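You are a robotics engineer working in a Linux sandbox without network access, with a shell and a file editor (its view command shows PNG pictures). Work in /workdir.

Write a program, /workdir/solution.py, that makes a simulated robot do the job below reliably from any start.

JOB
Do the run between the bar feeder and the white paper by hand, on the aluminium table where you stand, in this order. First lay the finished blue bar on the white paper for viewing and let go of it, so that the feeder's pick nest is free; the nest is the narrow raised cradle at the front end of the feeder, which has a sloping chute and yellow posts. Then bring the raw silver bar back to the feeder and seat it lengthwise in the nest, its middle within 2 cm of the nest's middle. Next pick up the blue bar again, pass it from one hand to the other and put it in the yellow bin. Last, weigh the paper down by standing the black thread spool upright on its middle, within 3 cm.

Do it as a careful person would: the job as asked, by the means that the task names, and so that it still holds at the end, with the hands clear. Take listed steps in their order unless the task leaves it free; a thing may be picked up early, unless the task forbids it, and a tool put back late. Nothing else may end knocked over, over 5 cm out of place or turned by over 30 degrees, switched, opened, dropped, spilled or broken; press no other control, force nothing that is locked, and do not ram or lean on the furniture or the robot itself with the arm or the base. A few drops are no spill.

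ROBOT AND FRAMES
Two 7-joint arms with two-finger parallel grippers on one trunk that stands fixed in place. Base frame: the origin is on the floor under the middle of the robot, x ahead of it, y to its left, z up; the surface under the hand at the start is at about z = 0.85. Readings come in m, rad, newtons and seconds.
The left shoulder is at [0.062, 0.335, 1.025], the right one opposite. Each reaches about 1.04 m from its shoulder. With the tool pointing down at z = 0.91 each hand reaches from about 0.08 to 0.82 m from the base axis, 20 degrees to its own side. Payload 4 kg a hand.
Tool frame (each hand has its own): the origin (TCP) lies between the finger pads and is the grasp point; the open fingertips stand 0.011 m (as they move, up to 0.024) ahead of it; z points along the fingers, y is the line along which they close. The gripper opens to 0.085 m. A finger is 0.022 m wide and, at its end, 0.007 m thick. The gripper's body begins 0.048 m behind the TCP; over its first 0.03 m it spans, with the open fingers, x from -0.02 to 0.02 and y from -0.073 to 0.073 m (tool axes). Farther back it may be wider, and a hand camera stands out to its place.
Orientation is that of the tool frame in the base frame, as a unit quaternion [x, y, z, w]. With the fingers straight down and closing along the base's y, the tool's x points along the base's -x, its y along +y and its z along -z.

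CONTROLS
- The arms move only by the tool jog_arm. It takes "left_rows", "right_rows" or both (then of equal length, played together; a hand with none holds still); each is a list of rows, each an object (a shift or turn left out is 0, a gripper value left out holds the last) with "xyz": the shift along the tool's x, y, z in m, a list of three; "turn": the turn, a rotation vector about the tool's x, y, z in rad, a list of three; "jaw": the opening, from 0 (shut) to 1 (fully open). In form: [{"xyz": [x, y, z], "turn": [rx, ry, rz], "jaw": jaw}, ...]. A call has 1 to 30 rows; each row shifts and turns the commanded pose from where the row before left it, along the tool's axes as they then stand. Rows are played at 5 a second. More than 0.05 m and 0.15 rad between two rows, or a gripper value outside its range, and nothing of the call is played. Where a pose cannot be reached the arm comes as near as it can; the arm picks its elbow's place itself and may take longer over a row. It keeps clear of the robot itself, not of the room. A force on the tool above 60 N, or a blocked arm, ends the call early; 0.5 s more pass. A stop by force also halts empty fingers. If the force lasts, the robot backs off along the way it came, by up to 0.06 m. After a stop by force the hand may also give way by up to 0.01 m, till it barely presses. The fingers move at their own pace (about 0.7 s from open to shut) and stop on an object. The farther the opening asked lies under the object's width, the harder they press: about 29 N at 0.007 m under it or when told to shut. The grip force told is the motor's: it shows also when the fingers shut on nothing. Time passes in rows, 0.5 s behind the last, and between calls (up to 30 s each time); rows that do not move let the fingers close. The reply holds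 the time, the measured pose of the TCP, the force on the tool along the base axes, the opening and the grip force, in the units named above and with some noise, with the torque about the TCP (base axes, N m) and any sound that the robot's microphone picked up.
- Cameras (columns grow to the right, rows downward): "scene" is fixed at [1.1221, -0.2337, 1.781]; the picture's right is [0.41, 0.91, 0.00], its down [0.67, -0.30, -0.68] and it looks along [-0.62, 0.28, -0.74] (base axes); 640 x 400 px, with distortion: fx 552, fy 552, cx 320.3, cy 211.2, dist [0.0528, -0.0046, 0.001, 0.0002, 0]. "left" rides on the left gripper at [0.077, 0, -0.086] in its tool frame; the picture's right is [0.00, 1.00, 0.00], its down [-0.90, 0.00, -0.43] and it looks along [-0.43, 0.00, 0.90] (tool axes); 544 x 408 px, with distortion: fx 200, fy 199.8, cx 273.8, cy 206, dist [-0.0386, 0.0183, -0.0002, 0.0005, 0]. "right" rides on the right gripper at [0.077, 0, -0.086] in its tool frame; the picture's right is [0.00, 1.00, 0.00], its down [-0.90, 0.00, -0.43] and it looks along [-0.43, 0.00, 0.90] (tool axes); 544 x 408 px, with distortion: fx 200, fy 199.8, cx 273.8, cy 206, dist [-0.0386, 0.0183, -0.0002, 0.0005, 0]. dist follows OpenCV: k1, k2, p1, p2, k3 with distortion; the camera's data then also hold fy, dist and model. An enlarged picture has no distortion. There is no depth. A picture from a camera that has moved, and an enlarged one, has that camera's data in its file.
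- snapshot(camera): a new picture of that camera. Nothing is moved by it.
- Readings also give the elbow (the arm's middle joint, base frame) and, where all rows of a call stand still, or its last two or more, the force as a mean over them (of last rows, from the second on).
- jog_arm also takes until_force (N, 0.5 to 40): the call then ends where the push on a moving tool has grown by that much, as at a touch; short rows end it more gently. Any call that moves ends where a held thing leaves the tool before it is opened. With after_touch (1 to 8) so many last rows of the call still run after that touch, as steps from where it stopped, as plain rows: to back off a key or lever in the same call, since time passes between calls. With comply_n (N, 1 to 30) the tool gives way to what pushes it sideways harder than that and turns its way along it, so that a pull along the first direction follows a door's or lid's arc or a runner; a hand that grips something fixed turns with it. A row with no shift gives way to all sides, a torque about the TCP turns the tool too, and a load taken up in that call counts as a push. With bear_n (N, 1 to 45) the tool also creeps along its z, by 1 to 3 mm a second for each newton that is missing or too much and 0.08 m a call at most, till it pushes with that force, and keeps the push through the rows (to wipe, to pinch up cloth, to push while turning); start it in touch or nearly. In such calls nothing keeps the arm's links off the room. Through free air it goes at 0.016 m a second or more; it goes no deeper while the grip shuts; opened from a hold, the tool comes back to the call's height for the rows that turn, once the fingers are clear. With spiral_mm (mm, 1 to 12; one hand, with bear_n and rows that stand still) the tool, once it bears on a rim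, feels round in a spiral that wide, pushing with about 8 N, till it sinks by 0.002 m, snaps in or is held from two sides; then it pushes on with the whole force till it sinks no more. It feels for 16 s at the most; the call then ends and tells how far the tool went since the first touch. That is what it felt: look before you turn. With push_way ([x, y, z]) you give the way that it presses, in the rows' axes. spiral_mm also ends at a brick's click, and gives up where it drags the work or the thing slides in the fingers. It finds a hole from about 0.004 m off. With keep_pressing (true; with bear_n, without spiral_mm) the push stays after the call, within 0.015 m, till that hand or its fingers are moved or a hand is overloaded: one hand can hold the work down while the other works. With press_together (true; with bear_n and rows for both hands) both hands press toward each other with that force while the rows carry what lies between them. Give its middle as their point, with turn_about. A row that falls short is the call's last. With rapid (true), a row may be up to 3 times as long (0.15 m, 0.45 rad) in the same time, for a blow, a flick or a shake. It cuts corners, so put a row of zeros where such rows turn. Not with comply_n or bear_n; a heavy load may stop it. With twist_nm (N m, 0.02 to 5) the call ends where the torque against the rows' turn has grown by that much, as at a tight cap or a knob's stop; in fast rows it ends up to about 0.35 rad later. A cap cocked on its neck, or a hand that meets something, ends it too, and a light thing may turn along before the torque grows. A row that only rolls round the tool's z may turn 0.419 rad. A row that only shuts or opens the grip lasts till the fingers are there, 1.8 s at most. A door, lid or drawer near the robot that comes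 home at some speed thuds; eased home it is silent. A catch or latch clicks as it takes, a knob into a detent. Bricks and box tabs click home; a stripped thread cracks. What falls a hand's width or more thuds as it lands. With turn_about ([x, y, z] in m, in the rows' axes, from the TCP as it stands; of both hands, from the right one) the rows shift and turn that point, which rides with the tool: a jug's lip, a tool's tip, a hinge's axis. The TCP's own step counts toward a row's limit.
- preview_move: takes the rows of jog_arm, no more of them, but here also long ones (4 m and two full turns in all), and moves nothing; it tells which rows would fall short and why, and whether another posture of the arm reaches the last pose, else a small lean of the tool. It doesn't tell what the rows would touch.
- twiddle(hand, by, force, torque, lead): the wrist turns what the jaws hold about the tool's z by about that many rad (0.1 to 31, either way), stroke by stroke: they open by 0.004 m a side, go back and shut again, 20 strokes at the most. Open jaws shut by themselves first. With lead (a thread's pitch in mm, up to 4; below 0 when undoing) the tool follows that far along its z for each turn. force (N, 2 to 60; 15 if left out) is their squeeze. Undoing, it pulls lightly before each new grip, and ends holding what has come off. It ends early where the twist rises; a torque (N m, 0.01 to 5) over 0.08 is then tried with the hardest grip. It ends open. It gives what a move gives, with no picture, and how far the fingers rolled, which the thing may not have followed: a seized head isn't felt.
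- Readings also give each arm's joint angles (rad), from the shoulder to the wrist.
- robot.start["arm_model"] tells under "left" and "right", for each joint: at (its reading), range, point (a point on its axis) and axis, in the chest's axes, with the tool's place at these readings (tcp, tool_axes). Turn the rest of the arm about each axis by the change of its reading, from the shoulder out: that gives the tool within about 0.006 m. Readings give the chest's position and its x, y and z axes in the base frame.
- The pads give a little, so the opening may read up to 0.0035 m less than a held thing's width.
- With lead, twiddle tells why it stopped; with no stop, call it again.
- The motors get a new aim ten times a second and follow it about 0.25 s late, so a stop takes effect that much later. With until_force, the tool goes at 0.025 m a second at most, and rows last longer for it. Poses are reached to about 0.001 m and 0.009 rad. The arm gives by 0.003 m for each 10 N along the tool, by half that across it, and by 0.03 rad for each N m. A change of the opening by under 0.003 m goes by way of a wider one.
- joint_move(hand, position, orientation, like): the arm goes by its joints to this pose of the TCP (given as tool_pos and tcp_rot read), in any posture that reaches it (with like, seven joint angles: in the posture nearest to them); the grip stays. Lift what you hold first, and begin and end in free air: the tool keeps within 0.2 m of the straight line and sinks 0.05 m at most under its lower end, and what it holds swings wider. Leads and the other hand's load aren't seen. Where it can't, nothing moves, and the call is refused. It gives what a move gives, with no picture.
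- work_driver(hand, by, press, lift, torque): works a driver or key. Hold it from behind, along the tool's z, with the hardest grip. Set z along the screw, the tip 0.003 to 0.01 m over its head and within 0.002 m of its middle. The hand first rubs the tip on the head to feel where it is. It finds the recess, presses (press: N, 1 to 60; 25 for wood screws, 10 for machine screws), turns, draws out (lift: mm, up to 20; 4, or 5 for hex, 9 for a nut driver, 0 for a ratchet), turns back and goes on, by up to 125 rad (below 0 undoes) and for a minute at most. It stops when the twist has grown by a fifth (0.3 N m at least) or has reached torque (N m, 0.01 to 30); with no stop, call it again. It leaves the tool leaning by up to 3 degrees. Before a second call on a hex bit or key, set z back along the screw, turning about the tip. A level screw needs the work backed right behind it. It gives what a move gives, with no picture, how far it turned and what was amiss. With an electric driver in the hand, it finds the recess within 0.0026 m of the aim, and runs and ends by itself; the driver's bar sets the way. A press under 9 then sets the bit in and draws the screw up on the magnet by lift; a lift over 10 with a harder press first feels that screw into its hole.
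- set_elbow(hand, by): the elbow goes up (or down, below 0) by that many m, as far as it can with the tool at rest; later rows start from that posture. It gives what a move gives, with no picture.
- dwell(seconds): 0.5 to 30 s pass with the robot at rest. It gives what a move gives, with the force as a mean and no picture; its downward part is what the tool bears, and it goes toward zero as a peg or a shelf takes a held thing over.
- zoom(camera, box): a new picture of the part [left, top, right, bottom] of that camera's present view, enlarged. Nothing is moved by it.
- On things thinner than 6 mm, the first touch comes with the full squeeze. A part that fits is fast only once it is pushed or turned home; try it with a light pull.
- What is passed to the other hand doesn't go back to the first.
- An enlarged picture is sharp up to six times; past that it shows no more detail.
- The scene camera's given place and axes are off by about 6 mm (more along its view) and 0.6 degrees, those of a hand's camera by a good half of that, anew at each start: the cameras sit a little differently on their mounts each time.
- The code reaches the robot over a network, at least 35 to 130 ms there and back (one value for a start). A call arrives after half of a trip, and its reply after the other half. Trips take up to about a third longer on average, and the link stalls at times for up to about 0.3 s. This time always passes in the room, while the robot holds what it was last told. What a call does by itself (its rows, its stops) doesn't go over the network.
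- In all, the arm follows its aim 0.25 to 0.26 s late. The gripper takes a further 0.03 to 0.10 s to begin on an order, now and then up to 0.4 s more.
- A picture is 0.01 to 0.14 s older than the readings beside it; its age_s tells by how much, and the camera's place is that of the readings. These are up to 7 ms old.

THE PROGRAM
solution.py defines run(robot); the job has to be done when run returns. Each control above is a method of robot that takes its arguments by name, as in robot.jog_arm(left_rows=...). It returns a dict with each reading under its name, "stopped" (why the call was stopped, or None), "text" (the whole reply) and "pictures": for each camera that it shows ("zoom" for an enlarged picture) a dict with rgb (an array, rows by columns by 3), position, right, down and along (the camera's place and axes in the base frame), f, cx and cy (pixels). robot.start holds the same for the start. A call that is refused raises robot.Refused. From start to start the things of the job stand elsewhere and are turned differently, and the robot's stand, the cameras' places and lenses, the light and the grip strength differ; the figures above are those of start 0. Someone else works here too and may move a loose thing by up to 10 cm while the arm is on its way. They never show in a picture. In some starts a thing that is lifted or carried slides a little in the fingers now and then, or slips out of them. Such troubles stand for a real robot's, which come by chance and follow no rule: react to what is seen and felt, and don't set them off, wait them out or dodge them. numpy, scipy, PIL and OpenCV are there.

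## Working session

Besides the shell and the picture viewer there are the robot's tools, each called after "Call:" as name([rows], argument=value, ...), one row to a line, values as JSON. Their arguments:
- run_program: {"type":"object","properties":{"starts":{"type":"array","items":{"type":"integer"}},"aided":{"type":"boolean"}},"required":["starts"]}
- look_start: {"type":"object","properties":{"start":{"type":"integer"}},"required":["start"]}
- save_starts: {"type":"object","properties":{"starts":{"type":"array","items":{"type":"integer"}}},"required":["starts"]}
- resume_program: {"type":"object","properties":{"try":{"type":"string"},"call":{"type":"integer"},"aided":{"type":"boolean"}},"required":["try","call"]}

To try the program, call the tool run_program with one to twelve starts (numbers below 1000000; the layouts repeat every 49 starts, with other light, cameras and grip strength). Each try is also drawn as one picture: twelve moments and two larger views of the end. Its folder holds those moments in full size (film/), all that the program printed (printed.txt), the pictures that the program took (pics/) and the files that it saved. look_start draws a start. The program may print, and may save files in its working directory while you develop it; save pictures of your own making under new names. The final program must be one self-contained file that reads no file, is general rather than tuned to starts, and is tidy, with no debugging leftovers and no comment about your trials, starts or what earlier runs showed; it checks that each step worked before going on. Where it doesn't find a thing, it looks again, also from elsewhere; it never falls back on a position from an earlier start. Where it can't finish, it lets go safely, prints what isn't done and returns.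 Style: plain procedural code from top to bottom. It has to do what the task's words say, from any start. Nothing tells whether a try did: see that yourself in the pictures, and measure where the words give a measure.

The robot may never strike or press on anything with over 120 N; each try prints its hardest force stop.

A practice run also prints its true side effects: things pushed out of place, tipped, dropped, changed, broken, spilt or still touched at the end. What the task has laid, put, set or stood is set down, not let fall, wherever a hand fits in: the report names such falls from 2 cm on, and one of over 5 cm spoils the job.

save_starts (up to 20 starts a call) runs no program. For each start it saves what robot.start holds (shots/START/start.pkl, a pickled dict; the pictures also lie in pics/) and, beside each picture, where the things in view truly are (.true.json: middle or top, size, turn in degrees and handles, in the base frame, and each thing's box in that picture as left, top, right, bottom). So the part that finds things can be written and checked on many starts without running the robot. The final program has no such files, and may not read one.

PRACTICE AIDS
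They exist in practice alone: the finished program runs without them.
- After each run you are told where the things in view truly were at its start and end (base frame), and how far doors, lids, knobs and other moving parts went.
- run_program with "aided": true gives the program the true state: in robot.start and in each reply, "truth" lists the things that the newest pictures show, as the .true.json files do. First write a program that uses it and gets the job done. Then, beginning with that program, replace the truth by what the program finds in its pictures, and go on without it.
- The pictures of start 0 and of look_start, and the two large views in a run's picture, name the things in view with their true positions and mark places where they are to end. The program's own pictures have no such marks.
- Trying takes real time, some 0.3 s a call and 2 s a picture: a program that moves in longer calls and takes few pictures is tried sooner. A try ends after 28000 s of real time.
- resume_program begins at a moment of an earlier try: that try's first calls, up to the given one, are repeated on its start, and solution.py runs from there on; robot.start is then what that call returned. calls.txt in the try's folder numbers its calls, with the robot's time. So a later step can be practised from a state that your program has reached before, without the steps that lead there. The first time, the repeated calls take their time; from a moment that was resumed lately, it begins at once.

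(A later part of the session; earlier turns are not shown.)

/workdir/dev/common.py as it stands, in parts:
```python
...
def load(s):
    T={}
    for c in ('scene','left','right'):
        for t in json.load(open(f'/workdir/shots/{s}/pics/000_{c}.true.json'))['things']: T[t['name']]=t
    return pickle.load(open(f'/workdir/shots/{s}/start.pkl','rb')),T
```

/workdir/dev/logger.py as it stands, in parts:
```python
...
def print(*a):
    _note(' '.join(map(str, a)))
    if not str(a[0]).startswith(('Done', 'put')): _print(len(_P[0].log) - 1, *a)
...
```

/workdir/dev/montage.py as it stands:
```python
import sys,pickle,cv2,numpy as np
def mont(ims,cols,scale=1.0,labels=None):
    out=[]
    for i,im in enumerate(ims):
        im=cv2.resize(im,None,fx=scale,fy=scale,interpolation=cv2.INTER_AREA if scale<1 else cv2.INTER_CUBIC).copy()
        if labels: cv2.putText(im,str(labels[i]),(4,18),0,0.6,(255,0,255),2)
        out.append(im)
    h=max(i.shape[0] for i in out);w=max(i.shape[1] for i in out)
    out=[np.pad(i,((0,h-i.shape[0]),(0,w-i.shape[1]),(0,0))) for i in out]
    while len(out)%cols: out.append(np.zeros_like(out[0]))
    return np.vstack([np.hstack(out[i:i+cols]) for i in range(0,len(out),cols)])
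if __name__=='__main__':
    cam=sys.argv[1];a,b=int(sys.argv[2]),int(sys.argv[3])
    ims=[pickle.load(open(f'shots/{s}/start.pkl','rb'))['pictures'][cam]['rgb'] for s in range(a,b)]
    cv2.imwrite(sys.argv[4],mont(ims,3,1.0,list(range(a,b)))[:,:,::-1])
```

View /workdir/dev/v.png

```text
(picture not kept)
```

```bash
cd /workdir && cat src/d_act.py
```

```text
# ---------------------------------------------------------------- moving

def jog(world, hand, rows, **options):
    """Play the rows and check that nothing held has been lost. Returns whether the arm was stopped early."""
    world["reply"] = world["robot"].jog_arm(**{hand + "_rows": rows + [{"xyz": [0, 0, 0]}]}, **options)
    for holder, (name, _) in list(world["held"].items()):
        if opening_of(world, holder) < WIDTH[name] - 8 * MM:
            x, y = held_pose(world, holder)[:2, 3]
            world["things"][name] = flat_pose(x, y, TABLE + resting_height(name), yaw_of(held_pose(world, holder)))
            world["measured"].discard(name)
            del world["held"][holder]
            set_opening(world, holder, RELEASE[name])
            raise Trouble(f"the {name} slipped out of the {holder} hand")
    return bool(world["reply"]["stopped"])


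def follow(world, hand, poses, **options):
    """Jog through the poses. Returns whether the arm was stopped early."""
    for first in range(0, len(poses), 29):
        chain = [tool_pose(world, hand), *poses[first:first + 29]]
        steps = [np.linalg.inv(a) @ b for a, b in zip(chain, chain[1:])]
        rows = [{"xyz": limited(step[:3, 3], 0.049), "turn": limited(turn_vector(step[:3, :3]), 0.149)}
                for step in steps]
        if jog(world, hand, rows, **options):
            return True
    return False


def limited(vector, size):
    return (unit(vector) * min(np.linalg.norm(vector), size)).tolist()


def apart(first, second):
    """How far two poses differ; ten degrees count as about a centimetre."""
    angle = np.linalg.norm(turn_vector(first[:3, :3].T @ second[:3, :3]))
    return np.linalg.norm(first[:3, 3] - second[:3, 3]) + 0.05 * angle


def set_opening(world, hand, opening):
    jog(world, hand, [{"jaw": float(np.clip(opening / FULL_OPENING, 0, 1))}])


def squeeze(world, hand, name):
    """Grip with full force, but not so far that the fingers could catch a spool by its core if it slips."""
    set_opening(world, hand, WIDTH[name] - 0.018 if name in SPOOL_RADIUS else 0.0)


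def paced_path(world, hand, route):
    """Poses along the route, so close that no joint has to hurry, which would swing the elbow out."""
    route = [tool_pose(world, hand)] + route
    angles = arm_along(world, hand, path_through(hand, route, 0.04, 0.12))[0]
    slower = np.clip(np.abs(np.diff(angles, axis=0)).max() / 0.16, 1, 3)
    return path_through(hand, route, 0.04 / slower, 0.12 / slower)


def raise_elbow(world, hand):
    world["reply"] = world["robot"].set_elbow(hand=hand, by=0.15)


def travel(world, hand, goal, tolerance=0.012):
    """Move through free air, round whatever is in the way; raise the elbow where it would swing into the room."""
    for leg in range(8):
        nearly = leg > 0 and apart(tool_pose(world, hand), goal) < 0.02
        path = paced_path(world, hand, [goal] if nearly else plan_route(world, hand, goal))
        gaps = arm_along(world, hand, path)[1]
        cramped = np.flatnonzero(gaps[1:] < min(0.038 if leg < 2 else 0.02, gaps[0] - 2 * MM))
        if follow(world, hand, path[:cramped[0]] if len(cramped) else path):
            reason = world["reply"]["stopped"]
            jog(world, hand, [])
            raise_elbow(world, hand)
            raise Trouble(f"the {hand} arm was stopped: {reason}")
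        if len(cramped):
            raise_elbow(world, hand)
        elif apart(tool_pose(world, hand), goal) < (tolerance if leg < 2 else max(tolerance, 4 * MM)):
            return
    world["dead ends"].append(wrist_of(goal))
    raise Trouble(f"the {hand} arm can't get there")


def creep(world, hand, goal, step, force):
    """Move straight to the pose, but stop at a touch. Returns whether there was one."""
    path = path_between(hand, tool_pose(world, hand), goal, step, 0.03)
    return follow(world, hand, path, until_force=force)


def withdraw(world, hand, goal):
    if creep(world, hand, goal, 5 * MM, 20):
        raise Trouble(f"the {hand} hand met something on its way out")


def unwind(world, hand):
    """Roll the tool away from the end of the last joint, where poses don't tell which way round it is."""
    angles = np.array(world["reply"][hand + "_joint angles"])
    _, axes, tool = arm_at(world, hand, angles)
    roll = float(-0.14 * np.sign(angles[-1] * axes[-1] @ tool[:3, 2]))
    jog(world, hand, [{"turn": [0, 0, roll]}] * int(max(abs(angles[-1]) - 2, 0) / 0.14))


def park(world, hand):
    y = 0.32 if hand == "left" else max(-0.45, world["things"].get("feeder", np.eye(4))[1, 3] - 0.76)
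    pose = leaning_pose([0.42, y, TABLE + 0.33], np.radians(15))
    if apart(tool_pose(world, hand), pose) > 0.03:
        travel(world, hand, pose, 0.03)


# ---------------------------------------------------------------- looking

# For each thing: the ways to look at it, from how far, and how much round it to enlarge.
LOOKS = {
    "feeder": ([(0, 0, -1), (0, 0.55, -1)], 0.26, 0.12),
    "blue bar": ([(0, -0.1, -1), (0.6, 0, -1), (0, 0.5, -1)], 0.27, 0.085),
    "raw bar": ([(0, 0.4, -1), (0.3, 0, -1)], 0.24, 0.085),
    "black spool": ([(0.4, -0.25, -1), (0.1, 0.45, -1)], 0.29, 0.09),
    "paper": ([(0, 0, -1), (0.7, 0, -1)], 0.36, 0.19),
    "bin": ([(0, 0, -1)], 0.4, 0.19),
}
LOOK_AT = {"feeder": (0.04, 0.01, 0.0), "bin": (0.0, 0.0, 0.07)}
# Lookouts high over the table as (x, y, lean in degrees): two for the first look round, two more for a search.
LOOKOUTS = {"left": [(0.48, 0.2, 25), (0.66, 0.26, 40), (0.4, 0.36, 10), (0.72, 0.02, 40)],
            "right": [(0.48, -0.3, 25), (0.68, -0.25, 35), (0.38, -0.12, 10), (0.7, -0.42, 35)]}


def go_to_lookout(world, hand, index):
    x, y, lean = LOOKOUTS[hand][index]
    travel(world, hand, leaning_pose([x, y, TABLE + 0.35], np.radians(lean)), 0.03)


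def look_round(world, hand, lookouts):
    views = []
    for index in lookouts:
        go_to_lookout(world, hand, index)
        views.append(wide_view(world, hand))
    return views


def places_to_look(world, hand, name):
    """Where the thing was last, then where pictures from here and from ever more lookouts put it."""
    if name in world["things"]:
        yield world["things"][name]
    views = [wide_view(world, "scene"), wide_view(world, hand)]
    yield from guesses(world, name, views)[:2]
    for lookouts in ((0, 1), (2, 3)):
        views += look_round(world, hand, lookouts)
        yield from guesses(world, name, views)
    if name in BARS:
        yield seat_of(world["things"]["feeder"])
    if OTHER[hand] not in world["held"]:
        park(world, hand)
        views += look_round(world, OTHER[hand], range(4))
        park(world, OTHER[hand])
        yield from guesses(world, name, views)


def look_closely(world, hand, name, guess):
    ways, distance, radius = LOOKS[name]
    point, views = apply(guess, np.array([LOOK_AT.get(name, (0.0, 0.0, 0.0))]))[0], []
    for way in ways:
        pose = plan_look(world, hand, point, way, distance)
        if pose is not None:
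            travel(world, hand, pose)
            views.append(close_view(world, hand, point, radius))
    return measure(world, name, views, guess) if views else None


def locate(world, hand, name):
    """Measure the thing from close by, searching for it if it isn't where it was."""
    world["measured"].discard(name)
    for guess in places_to_look(world, hand, name):
        pose = look_closely(world, hand, name, guess)
        if pose is not None and np.linalg.norm((pose - guess)[:3, 3]) > 0.04:
            pose = look_closely(world, hand, name, pose)
        if pose is not None:
            world["things"][name] = pose
            world["measured"].add(name)
            return
    raise Trouble(f"the {name} can't be found")


def glance(world, hand, name):
    """Measure the thing again from where the hand is. Returns how far it has moved; infinity if it is gone."""
    known = world["things"][name]
    view = wide_view(world, hand) if name == "bin" else close_view(world, hand, known[:3, 3], 0.075)
    pose = measure(world, name, [view], known)
    if pose is None:
        world["measured"].discard(name)
        return np.inf
    world["things"][name] = pose
    world["measured"].add(name)
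    return apart(pose, known)


def check_grip(world, hand):
    """See how a held bar lies in the fingers now. Returns how far it has slid."""
    name, known, tool = world["held"][hand][0], held_pose(world, hand), tool_pose(world, hand)
    if name in SPOOL_RADIUS:
        return 0.0
    pose = measure_in_hand(world, hand, close_view(world, hand, (tool @ [0.035, 0, 0.015, 1])[:3], 0.07))
    world["held"][hand] = name, np.linalg.inv(pose) @ tool
    return apart(pose, known)


def survey(world):
    """Calibrate the hand cameras on the fingers and find everything that stands on the table."""
    views = [wide_view(world, "scene")]
    for hand in ("right", "left"):
        unwind(world, hand)
        set_opening(world, hand, FULL_OPENING)
        seen, pads = [], []
        for index in (0, 1):
            seen += look_round(world, hand, [index])
            pads.append(close_view(world, hand, tool_pose(world, hand)[:3, 3], 0.06))
        fix = mount_error(pads, world["mount"][hand])
        world["mount"][hand] = world["mount"][hand] @ fix
        views += [dict(view, pose=view["pose"] @ fix) for view in seen]
    for name in ("feeder", "bin", "black spool", "white spool", "blue bar", "paper", "raw bar"):
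        found = guesses(world, name, views, standing=True)
        if not found and len(views) < 7:
            views += look_round(world, "left", (2, 3))
            found = guesses(world, name, views, standing=True)
        if found:
            world["things"][name] = found[0]
        elif name == "feeder":
            raise Trouble("the feeder can't be found")
    locate(world, "right", "bin")
    park(world, "right")
    locate(world, "left", "feeder")
    locate(world, "left", "raw bar")
    if "black spool" not in world["things"]:
        locate(world, "left", "black spool")


# ---------------------------------------------------------------- picking, placing and passing

def choose_pick(world, hand, name, place):
    """A square grip if there is a good one; else a slanted one, or one for either hand to move the thing clear."""
    kinds = [(hand, place, False, 0), (hand, place, True, 0.7),
             (hand, "clear spot", False, 2), (hand, "clear spot", True, 3)]
    if place != "bin":
        kinds += [(OTHER[hand], "clear spot", False, 3.5), (OTHER[hand], "clear spot", True, 4.5)]
    options = []
    for picker, target, slanted, extra in kinds:
        needed = not options or min(option[0] for option in options) > 1.5 * extra + 0.5
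        if needed and (not slanted or (name in BARS and target in ("paper", "clear spot"))):
            plan = plan_pick(world, picker, name, target, slanted)
            if plan:
                options.append((plan[0] + extra, picker, target, plan[1:]))
    if not options:
        world["measured"].discard(name)
        raise Trouble(f"there is no safe grip on the {name}")
    return min(options, key=lambda option: option[0])[1:]


def pick(world, hand, name, place):
    """Take the thing up with a grip that suits the place. Returns where it can go with that grip."""
    if name not in world["measured"]:
        park(world, OTHER[hand])
        locate(world, hand, name)
    hand, target, (pose, grip, opening, (way_in, way_out)) = choose_pick(world, hand, name, place)
    planned = world["things"][name]
    park(world, OTHER[hand])
    set_opening(world, hand, opening)
    travel(world, hand, shifted(pose, way_in), 2 * MM)
    if glance(world, hand, name) > 6 * MM:
        raise Trouble(f"the {name} has been moved")
    pose = world["things"][name] @ np.linalg.inv(planned) @ pose
    travel(world, hand, shifted(pose, way_in), MM)
    if creep(world, hand, pose, 4 * MM, 4) and apart(tool_pose(world, hand), pose) > 4 * MM:
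        world["measured"].discard(name)
        withdraw(world, hand, shifted(pose, way_in))
        raise Trouble(f"the fingers met something on their way to the {name}")
    squeeze(world, hand, name)
    world["measured"].discard(name)
    widest = WIDTH[name] if name in SPOOL_RADIUS else 2 * np.abs(pose[:3, 1] @ planned[:3, 1:3]) @ BAR[1:]
    if WIDTH[name] - 5 * MM < opening_of(world, hand) < widest + 3 * MM:
        world["held"][hand] = name, grip
        del world["things"][name]
        if not creep(world, hand, shifted(pose, way_out), 5 * MM, 12):
            check_grip(world, hand)
            return target
        world["things"][name] = held_pose(world, hand)
        del world["held"][hand]
    set_opening(world, hand, opening)
    withdraw(world, hand, shifted(pose, way_in))
    raise Trouble(f"the fingers didn't get the {name} free")


def let_go(world, hand, way_out):
    name = world["held"][hand][0]
    world["things"][name] = held_pose(world, hand)
    del world["held"][hand]
    set_opening(world, hand, min(FULL_OPENING, max(RELEASE[name], opening_of(world, hand) + 0.012)))
    withdraw(world, hand, shifted(tool_pose(world, hand), way_out))


def put(world, hand, place):
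    """Set the held thing down by touch and let go. Returns False, still holding it, if its grip doesn't allow that."""
    name, aside = world["held"][hand][0], np.zeros(3)
    for _ in range(6):
        if place in ("paper", "bin") and place not in world["measured"]:
            locate(world, hand, place)
        placing = workable_placing(world, hand, name, place, world["held"][hand][1][None], np.zeros(1))
        if not placing:
            return False
        goal, (way_out, way_in) = placing[2:]
        travel(world, hand, shifted(goal, way_in) @ world["held"][hand][1], 2 * MM)
        if check_grip(world, hand) > 4 * MM or (place == "bin" and glance(world, hand, "bin") > 8 * MM):
            continue
        pose = shifted(goal, aside) @ world["held"][hand][1]
        travel(world, hand, shifted(pose, way_in), 0.7 * MM)
        touched = (creep(world, hand, shifted(pose, 5 * MM * unit(way_in)), 3 * MM, 3)
                   or creep(world, hand, shifted(pose, -18 * MM * unit(way_in)), MM, 2.5))
        short = (tool_pose(world, hand) - pose)[:3, 3] @ unit(way_in)
        if touched and short < (0.007 if place == "nest" else 0.04 if name in SPOOL_RADIUS else 0.018):
            let_go(world, hand, way_out)
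            world["things"][name] = goal
            world["measured"].add(name)
            world["spots"] += [goal[:3, 3]] * (place == "clear spot")
            return True
        withdraw(world, hand, shifted(pose, way_in))
        world["measured"].discard(place)
        if place == "nest":  # the chute's wall, uphill, is met sooner than the lip, downhill
            aside += seat_of(world["things"]["feeder"])[:3, 1] * (-1.5 if short > 0.019 else 1.5) * MM
    raise Trouble(f"the {name} doesn't come to rest at the {place}")


def slide_paper_back(world, hand, name):
    """A slip onto the paper may nudge it. If it is bare, the shut fingertips draw it back to where it lay."""
    paper = world["things"]["paper"]
    shift = limited(world.setdefault("paper's place", paper[:3, 3]) - paper[:3, 3], 0.04)
    if np.linalg.norm(shift) < 0.01:
        return
    locate(world, hand, name)
    lean, heading = np.radians(grid((0, 15, 30, 45), (-40, 0, 40)))
    poses = leaning_pose(paper[:3, 3], lean, bearing_of(hand, paper) + heading) @ make_pose(-fingertip(0.0) * UP)
    costs = lean ** 2 + sum(strain(hand, ends) + tightness(clearance(ends, hand_balls(0.0), obstacles(world)) / 4)
                            for ends in (poses, shifted(poses, shift)))
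    if costs.min() > 4 or distance_to((paper, PAPER, 0.0), world["things"][name][None, :3, 3])[0] < 0.06:
        return
    del world["paper's place"]
    set_opening(world, hand, 0.0)
    travel(world, hand, shifted(poses[np.argmin(costs)], 0.025 * UP), 3 * MM)
    if creep(world, hand, shifted(poses[np.argmin(costs)], -8 * MM * UP), 2 * MM, 2.5):
        pose = tool_pose(world, hand)
        path = path_between(hand, pose, shifted(pose, shift), 2 * MM, 0.03)
        follow(world, hand, path, bear_n=4, push_way=(-UP @ pose[:3, :3]).tolist())
    withdraw(world, hand, shifted(tool_pose(world, hand), 0.03 * UP))
    set_opening(world, hand, FULL_OPENING)
    locate(world, hand, "paper")


def bring(world, hand, name, place):
    """Get the thing to the place, by way of a clear spot on the table if it needs a better grip."""
    if place == "paper" and not world["held"]:
        park(world, OTHER[hand])
        locate(world, hand, place)
        slide_paper_back(world, hand, name)
    for _ in range(3):
        target = place if world["held"] else pick(world, hand, name, place)
        holder = next(iter(world["held"]))
        if (holder, target) == (hand, place) and (place == "other hand" or put(world, hand, place)):
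            return
        if not put(world, holder, "clear spot"):
            break
    raise Trouble(f"the {name} can't be brought to the {place}")


def pass_over(world, giver, taker):
    name = world["held"][giver][0]
    check_grip(world, giver)
    plan = plan_handover(world, giver, taker, "bin") or plan_handover(world, giver, taker, "clear spot")
    if not plan:
        put(world, giver, "clear spot")
        raise Trouble("this grip leaves no room for the other hand")
    (stand, face, grip), back = plan, make_pose(-0.07 * UP)
    travel(world, giver, stand @ back)
    travel(world, giver, stand)
    set_opening(world, taker, OPENINGS[name][-1])
    travel(world, taker, held_pose(world, giver) @ face @ grip @ back)
    if check_grip(world, giver) > 5 * MM:
        raise Trouble(f"the {name} has slid in the fingers")
    pose = held_pose(world, giver) @ face @ grip
    travel(world, taker, pose @ back, MM)
    if not creep(world, taker, pose, 4 * MM, 4):
        squeeze(world, taker, name)
    if abs(opening_of(world, taker) - WIDTH[name]) > 5 * MM:
        set_opening(world, taker, OPENINGS[name][-1])
        withdraw(world, taker, pose @ back)
        raise Trouble(f"the {taker} hand didn't get hold of the {name}")
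    world["held"], world["passed"] = {taker: (name, grip)}, True
    set_opening(world, giver, OPENINGS[name][-1])
    withdraw(world, giver, tool_pose(world, giver) @ back)


# ---------------------------------------------------------------- the job

def where_on(world, hand, name, place):
    """The thing's pose in the frame of the place, as it is seen now."""
    if name not in world["measured"] or glance(world, hand, name) == np.inf:
        locate(world, hand, name)
    if place == "paper":
        locate(world, hand, place)
    return np.linalg.inv(world["things"][place]) @ world["things"][name]


def in_bin(world):
    return np.all(np.abs(where_on(world, "right", "blue bar", "bin")[:3, 3]) < [0.11, 0.068, 0.08])


def lay_blue_bar_on_paper(world):
    bring(world, "left", "blue bar", "paper")
    bar = where_on(world, "left", "blue bar", "paper")
    if np.any(np.abs(apply(bar, corners(BAR))[:, :2]) > PAPER[:2]):
        raise Trouble("the blue bar isn't wholly on the paper")


def seat_raw_bar(world):
    bring(world, "left", "raw bar", "nest")
    bar = where_on(world, "left", "raw bar", "feeder")
    if abs(bar[0, 3]) > 0.017 or np.linalg.norm(bar[1:3, 3]) > 0.005 or abs(bar[0, 0]) < 0.99:
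        raise Trouble("the raw bar isn't seated")


def pass_blue_bar_to_bin(world):
    if not world["passed"]:
        bring(world, "left", "blue bar", "other hand")
        pass_over(world, "left", "right")
    park(world, "left")
    if "right" not in world["held"] and in_bin(world) and not plan_pick(world, "right", "blue bar", "bin"):
        print("The blue bar lies in the bin where the fingers can't take it again.")
    else:
        bring(world, "right", "blue bar", "bin")
        if not in_bin(world):
            raise Trouble("the blue bar isn't in the bin")
    park(world, "right")


def stand_spool_on_paper(world):
    bring(world, "left", "black spool", "paper")
    spool = where_on(world, "left", "black spool", "paper")
    if np.linalg.norm(spool[:2, 3]) > 0.017 or spool[2, 2] < 0.99:
        raise Trouble("the spool doesn't stand on the paper's middle")


STEPS = [("find the things on the table", survey),
         ("lay the blue bar on the paper", lay_blue_bar_on_paper),
         ("seat the raw bar in the nest", seat_raw_bar),
         ("pass the blue bar to the other hand and put it in the bin", pass_blue_bar_to_bin),
         ("stand the black spool on the paper", stand_spool_on_paper)]


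def attempt(world, action, tries):
    """Do the action, again after any trouble. Returns whether it worked in the end."""
    for _ in range(tries):
        try:
            action(world)
            return True
        except (Trouble, world["robot"].Refused, ArithmeticError, ValueError, cv2.error) as trouble:
            print(f"Trouble: {trouble}.")
    return False


def free_hands(world):
    for hand in list(world["held"]):
        put(world, hand, "clear spot")


def clear_hands(world):
    """Lower whatever is still held till it rests, let go, and take both hands away from the work."""
    for hand in SHOULDER:
        if hand in world["held"]:
            height = tool_pose(world, hand)[2, 3] - TABLE
            creep(world, hand, shifted(tool_pose(world, hand), -height * UP), 3 * MM, 4)
            let_go(world, hand, 0.08 * UP)
        park(world, hand)


def run(robot):
    world = new_world(robot)
    left_to_do = list(STEPS)
    while left_to_do and attempt(world, left_to_do[0][1], 15):
        print(f"Done: {left_to_do.pop(0)[0]}.")
    attempt(world, free_hands, 2)
    attempt(world, clear_hands, 3)
    for words, _ in left_to_do:
        print(f"Not done: {words}.")
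```

```bash
cd /workdir && cat src/c_plan.py
```

```text
# ---------------------------------------------------------------- planning

def tightness(gap):
    """The cost of coming this near to something."""
    cost = 3 * np.maximum(1 - gap / (10 * MM), 0) ** 2 + np.maximum(3.5 - gap / MM, 0) ** 2
    return np.where(gap < 0.5 * MM, np.inf, cost)


def hand_cost(poses, opening, solids):
    """The same for the hand at these poses; its fingertips may come close to the table."""
    balls = hand_balls(opening)
    return tightness(np.minimum(clearance(poses, balls, solids), 5 * clearance(poses, balls, [TABLE_SOLID]) - 7 * MM))


def cheapest(costs, further, batch=600):
    """Yields (total, index) for the possible options, best first; the further cost is worked out only as needed."""
    order, waiting = np.argsort(costs)[:min(np.isfinite(costs).sum(), 120000)], []
    for first in range(0, len(order), batch):
        some = order[first:first + batch]
        while waiting and waiting[0][0] <= costs[some[0]]:
            yield heapq.heappop(waiting)
        for option in zip(costs[some] + further(some), some):
            if np.isfinite(option[0]):
                heapq.heappush(waiting, option)
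    yield from sorted(waiting)


def grips_of(name):
    """Ways to hold the thing from above, as tool poses in its frame, and their costs."""
    if name in SPOOL_RADIUS:
        pitch, height, back = grid(np.radians(np.arange(-75, 76, 7.5)), np.arange(0, 25, 6) * MM, [0, 5 * MM, 10 * MM])
        along, costs = 0 * pitch, (back / 0.012) ** 2 + ((height - 0.01) / 0.025) ** 2
    else:
        pitch, along, lift = grid(np.radians(np.arange(-60, 31, 7.5)), np.arange(-40, 41, 8) * MM,
                                  np.arange(0, 9, 2) * MM)
        height = lift + (10 * np.cos(pitch) + 11 * np.abs(np.sin(pitch)) - 8) * MM
        back, costs = np.full(len(pitch), PINCH[2]), (along / 0.04) ** 2 + (lift / 0.006) ** 2
    grips = make_pose(np.column_stack([along, 0 * along, height]), about("y", pitch) @ DOWN)
    return grips @ make_pose(np.outer(-back, UP)), costs + 0.5 * pitch ** 2 + np.maximum(pitch, 0)


def faces_of(name, pose, slanted=False):
    """The poses in which the thing looks the same, and their costs; or poses a little off these, for tight spots."""
    if name in SPOOL_RADIUS:
        return pose @ make_pose(rotation=about("z", np.radians(np.arange(0, 360, 15)))), np.zeros(24)
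    rolls = [side * roll for side in (-1, 1) for roll in (6, 11, 15, 18, 21)] if slanted else [0]
    quarter, roll, aside, flip = grid(range(4), np.radians(rolls), (0, 4, 8, 11) if slanted else [0], (0, np.pi))
    off = make_pose(np.outer(-np.sign(roll) * aside * MM, [0, 1, 0]), about("x", roll) @ about("z", flip))
    return pose @ make_pose(rotation=about("x", quarter * np.pi / 2)) @ off, 4 * np.abs(roll) + aside / 30


def clear_spots(world, hand, name):
    """Poses on the bare table from which the thing can be taken again with any grip, and their costs."""
    picker, solids = "right" if name == "blue bar" and world["passed"] else "left", obstacles(world, name)
    points = np.column_stack(grid(np.arange(0.35, 0.85, 0.04), np.arange(-0.26, 0.3, 0.04), resting_height(name)))
    points += TABLE * UP
    room = np.min([distance_to(solid, points) for solid in solids + [(world["things"]["paper"], PAPER, 0.0)]], 0)
    costs = 3 * np.linalg.norm(points - tool_pose(world, hand)[:3, 3], axis=1) + 20 * np.maximum(0.14 - room, 0)
    costs += sum(3.0 * (np.linalg.norm(points - used, axis=1) < 0.08) for used in world["spots"])
    bearings = bearing_of(picker, make_pose(points))
    for lean in np.radians([25, 45]):
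        poses = leaning_pose(points + 0.02 * UP, lean, bearings)
        gaps = clearance(poses, hand_balls(FULL_OPENING), solids)
        costs += np.minimum(strain(picker, poses) + tightness(gaps / 3), 5)
    usable = (room > 0.07) & over_table(world, points, 0.08)
    drop, yaw = grid((0, 5 * MM, 12 * MM), np.radians(np.arange(0, 360, 30)))
    goals = make_pose(points, about("z", bearings))[usable, None] @ flat_pose(0.0, 0.0, drop, yaw)
    return goals.reshape(-1, 4, 4), np.ravel(costs[usable, None] + 600 * drop + 2 * np.abs(np.sin(yaw)))


def goals_for(world, hand, name, place):
    """Poses in which the thing may be left at this place, and their costs; a held bar may also come one end first."""
    things, solids, height = world["things"], obstacles(world, name), resting_height(name)
    tilts = np.array([0, -0.1, 0.1, -0.2, 0.2] if place in ("bin", "nest") and hand in world["held"] else [0])
    if place == "nest":
        along, flip, tilt = grid(np.array([3, 7, 11]) * MM, (0, np.pi), tilts / 4)
        goals = flat_pose(along, 1.6 * MM, BAR[0] * np.abs(tilt), flip) @ make_pose(rotation=about("y", tilt))
        return seat_of(things["feeder"]) @ goals, (along / 0.012) ** 2 + (tilt / 0.06) ** 2
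    if place == "clear spot":
        return clear_spots(world, hand, name)
    if place == "bin":
        spread, height = (np.arange(-60, 61, 15) * MM, np.arange(-36, 37, 6) * MM), height + BIN_FLOOR
    else:
        spread = ([0], [0]) if name in SPOOL_RADIUS else ([-0.03, 0, 0.03], [-0.05, 0, 0.05])
    x, y, yaw, tilt = grid(*spread, np.radians(np.arange(0, 360, 10)), tilts)
    goals = things[place] @ flat_pose(x, y, height + BAR[0] * np.abs(tilt), yaw) @ make_pose(rotation=about("y", tilt))
    costs = (x ** 2 + y ** 2) / 0.01 + 15 * np.abs(tilt)
    costs += tightness(clearance(goals, body_balls(name), solids) - 2 * MM)
    return goals[np.isfinite(costs)], costs[np.isfinite(costs)]


def placings(world, hand, name, place, grips, grip_costs):
    """Yields (cost, the grip's index, goal) wherever the hand can let go with one of these grips, best first."""
    goals, goal_costs = goals_for(world, hand, name, place)
    usable, solids = np.flatnonzero(np.isfinite(grip_costs)), obstacles(world, name)

    def further(some):
        poses = goals[some % len(goals)] @ grips[usable[some // len(goals)]]
        raised = shifted(poses, (OVER_BIN if place == "bin" else LIFT[name]) * UP)
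        return hand_cost(poses, RELEASE[name], solids) + np.minimum(awkwardness(world, hand, raised), 2)

    if len(usable) and len(goals):
        costs = np.ravel([grip_costs[index] + goal_costs + strain(hand, goals @ grips[index]) for index in usable])
        for cost, index in cheapest(costs, further):
            yield cost, usable[index // len(goals)], goals[index % len(goals)]


def ways_out(world, hand, name, thing, grip, opening, place=None):
    """The best straight shifts from this grip into the open, for the empty hand and with the load; or None.

    A load comes square onto the place where it is set down; only into the bin it may come aslant.
    """
    solids, pose, shifts = obstacles(world, name), thing @ grip, []
    depth = OVER_BIN if place == "bin" else 0.0
    ways = unit(np.vstack([thing[:3, 2], UP, -pose[:3, 2], ring(1.0, 2.5, 8), ring(1.0, 1.0, 12), ring(1.0, 0.4, 12)]))
    for loaded, length in ((False, max(HOVER[name], depth)), (True, max(LIFT[name], depth))):
        steps = make_pose(ways[:, None] * np.linspace(0, length, 14)[:, None]).reshape(-1, 4, 4)
        if loaded:
            body = clearance(steps @ thing, body_balls(name), solids + [TABLE_SOLID])
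            body += -2 * MM if place == "bin" else 3 * MM - min(body[0], 0)
            cost = hand_cost(steps @ pose, WIDTH[name], solids) + tightness(body)
        else:
            cost = hand_cost(steps @ pose, opening, solids + solids_of(name, thing))
        cost = (cost + strain(hand, steps @ pose) / 4).reshape(len(ways), -1).mean(1)
        cost += 0.5 * (1 - ways[:, 2])
        cost[1:] += np.inf if loaded and place not in (None, "bin") else 0.3
        if not np.isfinite(cost.min()):
            return None
        shifts.append(length * ways[np.argmin(cost)])
    return shifts


def workable_placing(world, hand, name, place, grips, grip_costs, accept=lambda index: True):
    """The best placing whose grip is accepted and that has ways in and out, as (cost, index, goal, shifts); or None."""
    chances = {}
    for cost, index, goal in placings(world, hand, name, place, grips, grip_costs):
        if index not in chances:
            chances[index] = max(12, 80 // len(grips)) if accept(index) else 0
        if chances[index]:
            chances[index] -= 1
            shifts = ways_out(world, hand, name, goal, grips[index], RELEASE[name], place)
            if shifts:
                return cost, index, goal, shifts
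        if len(chances) > 60:
            break
    return None


def plan_pick(world, hand, name, place, slanted=False):
    """A pick from which the place can be reached, as (cost, tool pose, grip, opening, ways out); or None."""
    grips, grip_costs = grips_of(name)
    if place == "other hand":
        grip_costs = grip_costs + ((apply(grips, PINCH[None])[:, 0, 0] + 0.036) / 0.008) ** 2
    faces, face_costs = faces_of(name, world["things"][name], slanted)
    poses = faces[:, None] @ grips
    reach = face_costs[:, None] + grip_costs + awkwardness(world, hand, poses)
    reach[np.isfinite(reach)] += hand_cost(poses[np.isfinite(reach)], WIDTH[name], obstacles(world, name)) / 2
    costs, usable = np.full((len(OPENINGS[name]),) + reach.shape, np.inf), np.isfinite(reach)
    for index, opening in enumerate(OPENINGS[name]):
        costs[index][usable] = reach[usable] + hand_cost(poses[usable], opening, obstacles(world))
    picks = {}

    def accept(index):
        opening, face = np.unravel_index(np.argmin(costs[..., index]), costs.shape[:2])
        opening, thing = OPENINGS[name][opening], world["things"][name]
        shifts = ways_out(world, hand, name, thing, np.linalg.inv(thing) @ poses[face, index], opening)
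        picks[index] = poses[face, index], grips[index], opening, shifts
        return shifts is not None

    place = "paper" if place == "other hand" else place
    placing = workable_placing(world, hand, name, place, grips, costs.min((0, 1)), accept)
    return placing and (placing[0], *picks[placing[1]])


def plan_handover(world, giver, taker, place):
    """The giver's pose and the bar's face and grip for the taker, such that the place can then be reached; or None."""
    name, held = world["held"][giver]
    grips, grip_costs = grips_of(name)
    faces, _ = faces_of(name, np.eye(4))
    takes = (np.linalg.inv(held) @ faces[:, None] @ grips).reshape(-1, 4, 4)
    solids = part_solids(np.eye(4), HAND_PARTS.values()) + solids_of(name, np.linalg.inv(held))
    balls = hand_balls(OPENINGS[name][-1])
    gaps = [clearance(takes @ make_pose(-back * UP), balls, solids) for back in (0, 0.03, 0.06)]
    costs = np.tile(grip_costs, len(faces)) + tightness(np.min(gaps, 0) - 2 * MM)

    side = np.sign(SHOULDER[giver][1])
    lean, heading, twist = np.radians(grid((15, 30, 45), (0, 30, 60, 90, 120), np.arange(-135, 136, 15)))
    stands = leaning_pose([0.55, 0.0, TABLE + 0.15], lean, -side * heading) @ make_pose(rotation=about("z", twist))
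    ease, turned = strain(giver, stands) + 0.3 * lean ** 2, np.zeros(len(takes), int)
    for index in np.flatnonzero(np.isfinite(costs)):
        poses = stands @ takes[index]
        apart = side * (wrist_of(stands) - wrist_of(poses))[:, 1]
        meeting = ease + strain(taker, poses) + 1 + poses[:, 2, 2] + (np.maximum(0.35 - apart, 0) / 0.1) ** 2
        costs[index], turned[index] = costs[index] + meeting.min(), np.argmin(meeting)
    costs = costs.reshape(len(faces), len(grips))
    placing = workable_placing(world, taker, name, place, grips, costs.min(0))
    if not placing:
        return None

    face, room = np.argmin(costs[:, placing[1]]), obstacles(world) + [TABLE_SOLID]
    index = face * len(grips) + placing[1]
    x, y, z = grid(np.arange(0.45, 0.66, 0.05), np.arange(-0.1, 0.16, 0.05), np.arange(0.09, 0.25, 0.03))
    poses = make_pose(np.column_stack([x, side * y, TABLE + z]), stands[turned[index], :3, :3])
    totals = 4 * z + np.hypot(x - 0.55, y) + tightness(clearance(poses, load_balls(world, giver), room) / 4)
    for back in (0, 0.07):
        meets = poses @ takes[index] @ make_pose(-back * UP)
        totals += strain(taker, meets) + strain(giver, poses @ make_pose(-back * UP))
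        totals += tightness(clearance(meets, hand_balls(FULL_OPENING), room) / 4)
    return (poses[np.argmin(totals)], faces[face], grips[placing[1]]) if np.isfinite(totals.min()) else None


def surroundings(world, hand):
    """All that this hand must keep clear of: the table, what stands on it, the other hand and its load."""
    other = OTHER[hand]
    solids = [TABLE_SOLID] + obstacles(world) + part_solids(tool_pose(world, other), HAND_PARTS.values())
    if other in world["held"]:
        solids += solids_of(world["held"][other][0], held_pose(world, other))
    return solids


def arm_cost(world, hand, path):
    """The cost of the arm's links coming near the room, its joints near their ends, and its upper arm twisting."""
    angles, gaps = arm_along(world, hand, path)
    low, high = np.transpose(world["robot"].start["arm_model"][hand]["range"])
    cramp = np.clip(1 - np.minimum(angles - low, high - angles) / 0.1, 0, 3)
    return 0.1 * np.sum(np.minimum(1 - gaps / 0.04, 1) ** 2) + 0.03 * np.sum(cramp ** 2) + angles[-1, 2] ** 4


def routes_between(hand, start, goal):
    """Yields lists of routes to try: first straight or over a height, then with ends that lead off sideways."""
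    routes = [[goal]]
    for level, back in itertools.product(TABLE + np.array([0.08, 0.12, 0.17, 0.23, 0.3]), (0.0, 0.8)):
        first, last = (shifted(pose, max(level - pose[2, 3], 0) * (UP - back * pose[:3, 2] * [1, 1, 0]))
                       for pose in (start, goal))
        middle = leaning_pose([0.58, 0.6 * SHOULDER[hand][1], level], 0.3)
        routes += [[first, goal], [last, goal], [first, last, goal], [first, middle, last, goal]]
        routes += [[first, goal @ make_pose(-0.08 * UP), goal], [start @ make_pose(-0.08 * UP), last, goal]]
    yield routes
    ways = np.vstack([0.15 * UP, ring(0.1, 0.06, 8)])
    for between in ([], [middle]):
        yield [[shifted(start, away), *between, shifted(goal, toward), goal] for away in ways for toward in ways]


def plan_route(world, hand, goal):
    """The corners of a short way to the pose that keeps clear of the surroundings."""
    start, balls, solids = tool_pose(world, hand), load_balls(world, hand), surroundings(world, hand)
    at_start, at_goal = clearance(np.array([start, goal]), balls, solids)
    least = min(3 * MM, at_start - MM, max(at_goal - MM, 0))

    def effort(path):
        cost = 0.01 * len(path) + 0.03 * np.minimum(awkwardness(world, hand, path), 10).sum()
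        if hand in world["held"]:
            cost += 4 * path[:, 2, 3].max() + 0.1 * np.sum(~over_table(world, path[:, :3, 3], 0.06))
        return cost

    def hazard(path):
        gap = clearance(path, balls, solids)
        if gap.min() < least:
            return np.inf
        return 0.1 * np.sum(np.maximum(1 - gap / 0.035, 0) ** 2) + arm_cost(world, hand, path)

    for routes in routes_between(hand, start, goal):
        paths = [path_through(hand, [start] + route, 0.015, 0.06) for route in routes]
        for _, best in cheapest(np.array([effort(path) for path in paths]), lambda some: hazard(paths[some[0]]), 1):
            return routes[best]
    world["dead ends"].append(wrist_of(goal))
    raise Trouble(f"there is no clear way for the {hand} hand")


def plan_look(world, hand, point, way, distance):
    """A safe pose from which the hand's camera sees the point clear of the fingers, about along this way; or None."""
    sights = unit(unit(np.array(way, float)) + np.vstack([np.zeros(3), *(ring(r, 0.0, 6) for r in (0.22, 0.45, 0.8))]))
    solids = surroundings(world, hand)
    blocked = np.array([hidden(point - distance * sight, point[None], solids, slack=0.04)[0] for sight in sights])
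    angles = np.radians(np.arange(0, 61, 10)), np.radians(np.arange(-90, 91, 30)), np.radians([-50, -25, 0, 25, 50])
    sight, farther, lean, heading, twist = grid(range(len(sights)), (1.0, 1.2, 1.45, 1.8), *angles)
    sight = sight.astype(int)
    poses = leaning_pose(np.zeros(3), lean, bearing_of(hand, make_pose(point)) + heading)
    poses = poses @ make_pose(rotation=about("z", twist))
    cameras = poses @ world["mount"][hand]
    poses[:, :3, 3] = point - (distance * farther)[:, None] * sights[sight] - cameras[:, :3, 3]
    aim = cameras[:, :3, :3] @ unit(np.array([0, -0.5 if hand in world["held"] else -0.38, 1]))
    off_aim = np.linalg.norm(aim - sights[sight], axis=1)
    costs = np.where(off_aim < 0.35, 8 * off_aim ** 2, np.inf) + awkwardness(world, hand, poses) + 2 * (farther - 1)
    costs += 12 * np.sum((sights[sight] - sights[0]) ** 2, 1) + 5 * blocked[sight]
    costs += 0.15 * np.linalg.norm(poses[:, :3, :3] - tool_pose(world, hand)[:3, :3], axis=(1, 2))
    balls = load_balls(world, hand)
    for _, best in cheapest(costs, lambda some: tightness(clearance(poses[some], balls, solids) / 2 - 10 * MM)):
        return poses[best]
    return None
```

```bash
cd /workdir && python3 -c "
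import sys,glob;sys.path.insert(0,'dev')
from montage import mont
import cv2
n=[1,269,270,271,273,275,277,279,286,288,296,298,300,304,322,338,355,357,358,1068]
ims=[cv2.imread(glob.glob(f'runs/027_start111/pics/{k:03d}_*.png')[0]) for k in n]
ims=[cv2.resize(i,(400,290)) for i in ims]
cv2.imwrite('dev/v.png',mont(ims,4,1.0,n))
"; python3 - <<'E'
import json
for k in (201,209,210,215,267,269,273,275,300,304,322,338):
    d=json.load(open(f'/workdir/runs/027_start111/pics/{k:03d}_zoom.json'))
    print(k,{a:d[a] for a in ('position','along')})
E
```

```text
201 {'position': [0.68, -0.117, 1.0343], 'along': [-0.1372, 0.1187, -0.9834]}
209 {'position': [0.6813, -0.1159, 1.0288], 'along': [-0.1428, 0.1175, -0.9827]}
210 {'position': [0.6813, -0.1159, 1.0286], 'along': [-0.143, 0.1176, -0.9827]}
215 {'position': [0.6213, 0.0058, 1.1337], 'along': [-0.3445, -0.0457, -0.9376]}
267 {'position': [0.5925, -0.1034, 1.2048], 'along': [-0.101, 0.009, -0.9948]}
269 {'position': [0.4627, -0.1042, 1.1475], 'along': [0.249, -0.0249, -0.9682]}
273 {'position': [0.6187, -0.1016, 1.203], 'along': [-0.1003, 0.014, -0.9949]}
275 {'position': [0.4873, -0.0982, 1.1486], 'along': [0.2507, -0.0209, -0.9679]}
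300 {'position': [0.4612, 0.3484, 1.1619], 'along': [0.0121, 0.08, -0.9967]}
304 {'position': [0.5182, 0.51, 1.0854], 'along': [-0.0924, -0.1572, -0.9832]}
322 {'position': [0.7129, 0.0357, 1.0959], 'along': [0.007, -0.0728, -0.9973]}
338 {'position': [0.8104, 0.0114, 1.0959], 'along': [0.0683, -0.0367, -0.997]}
```

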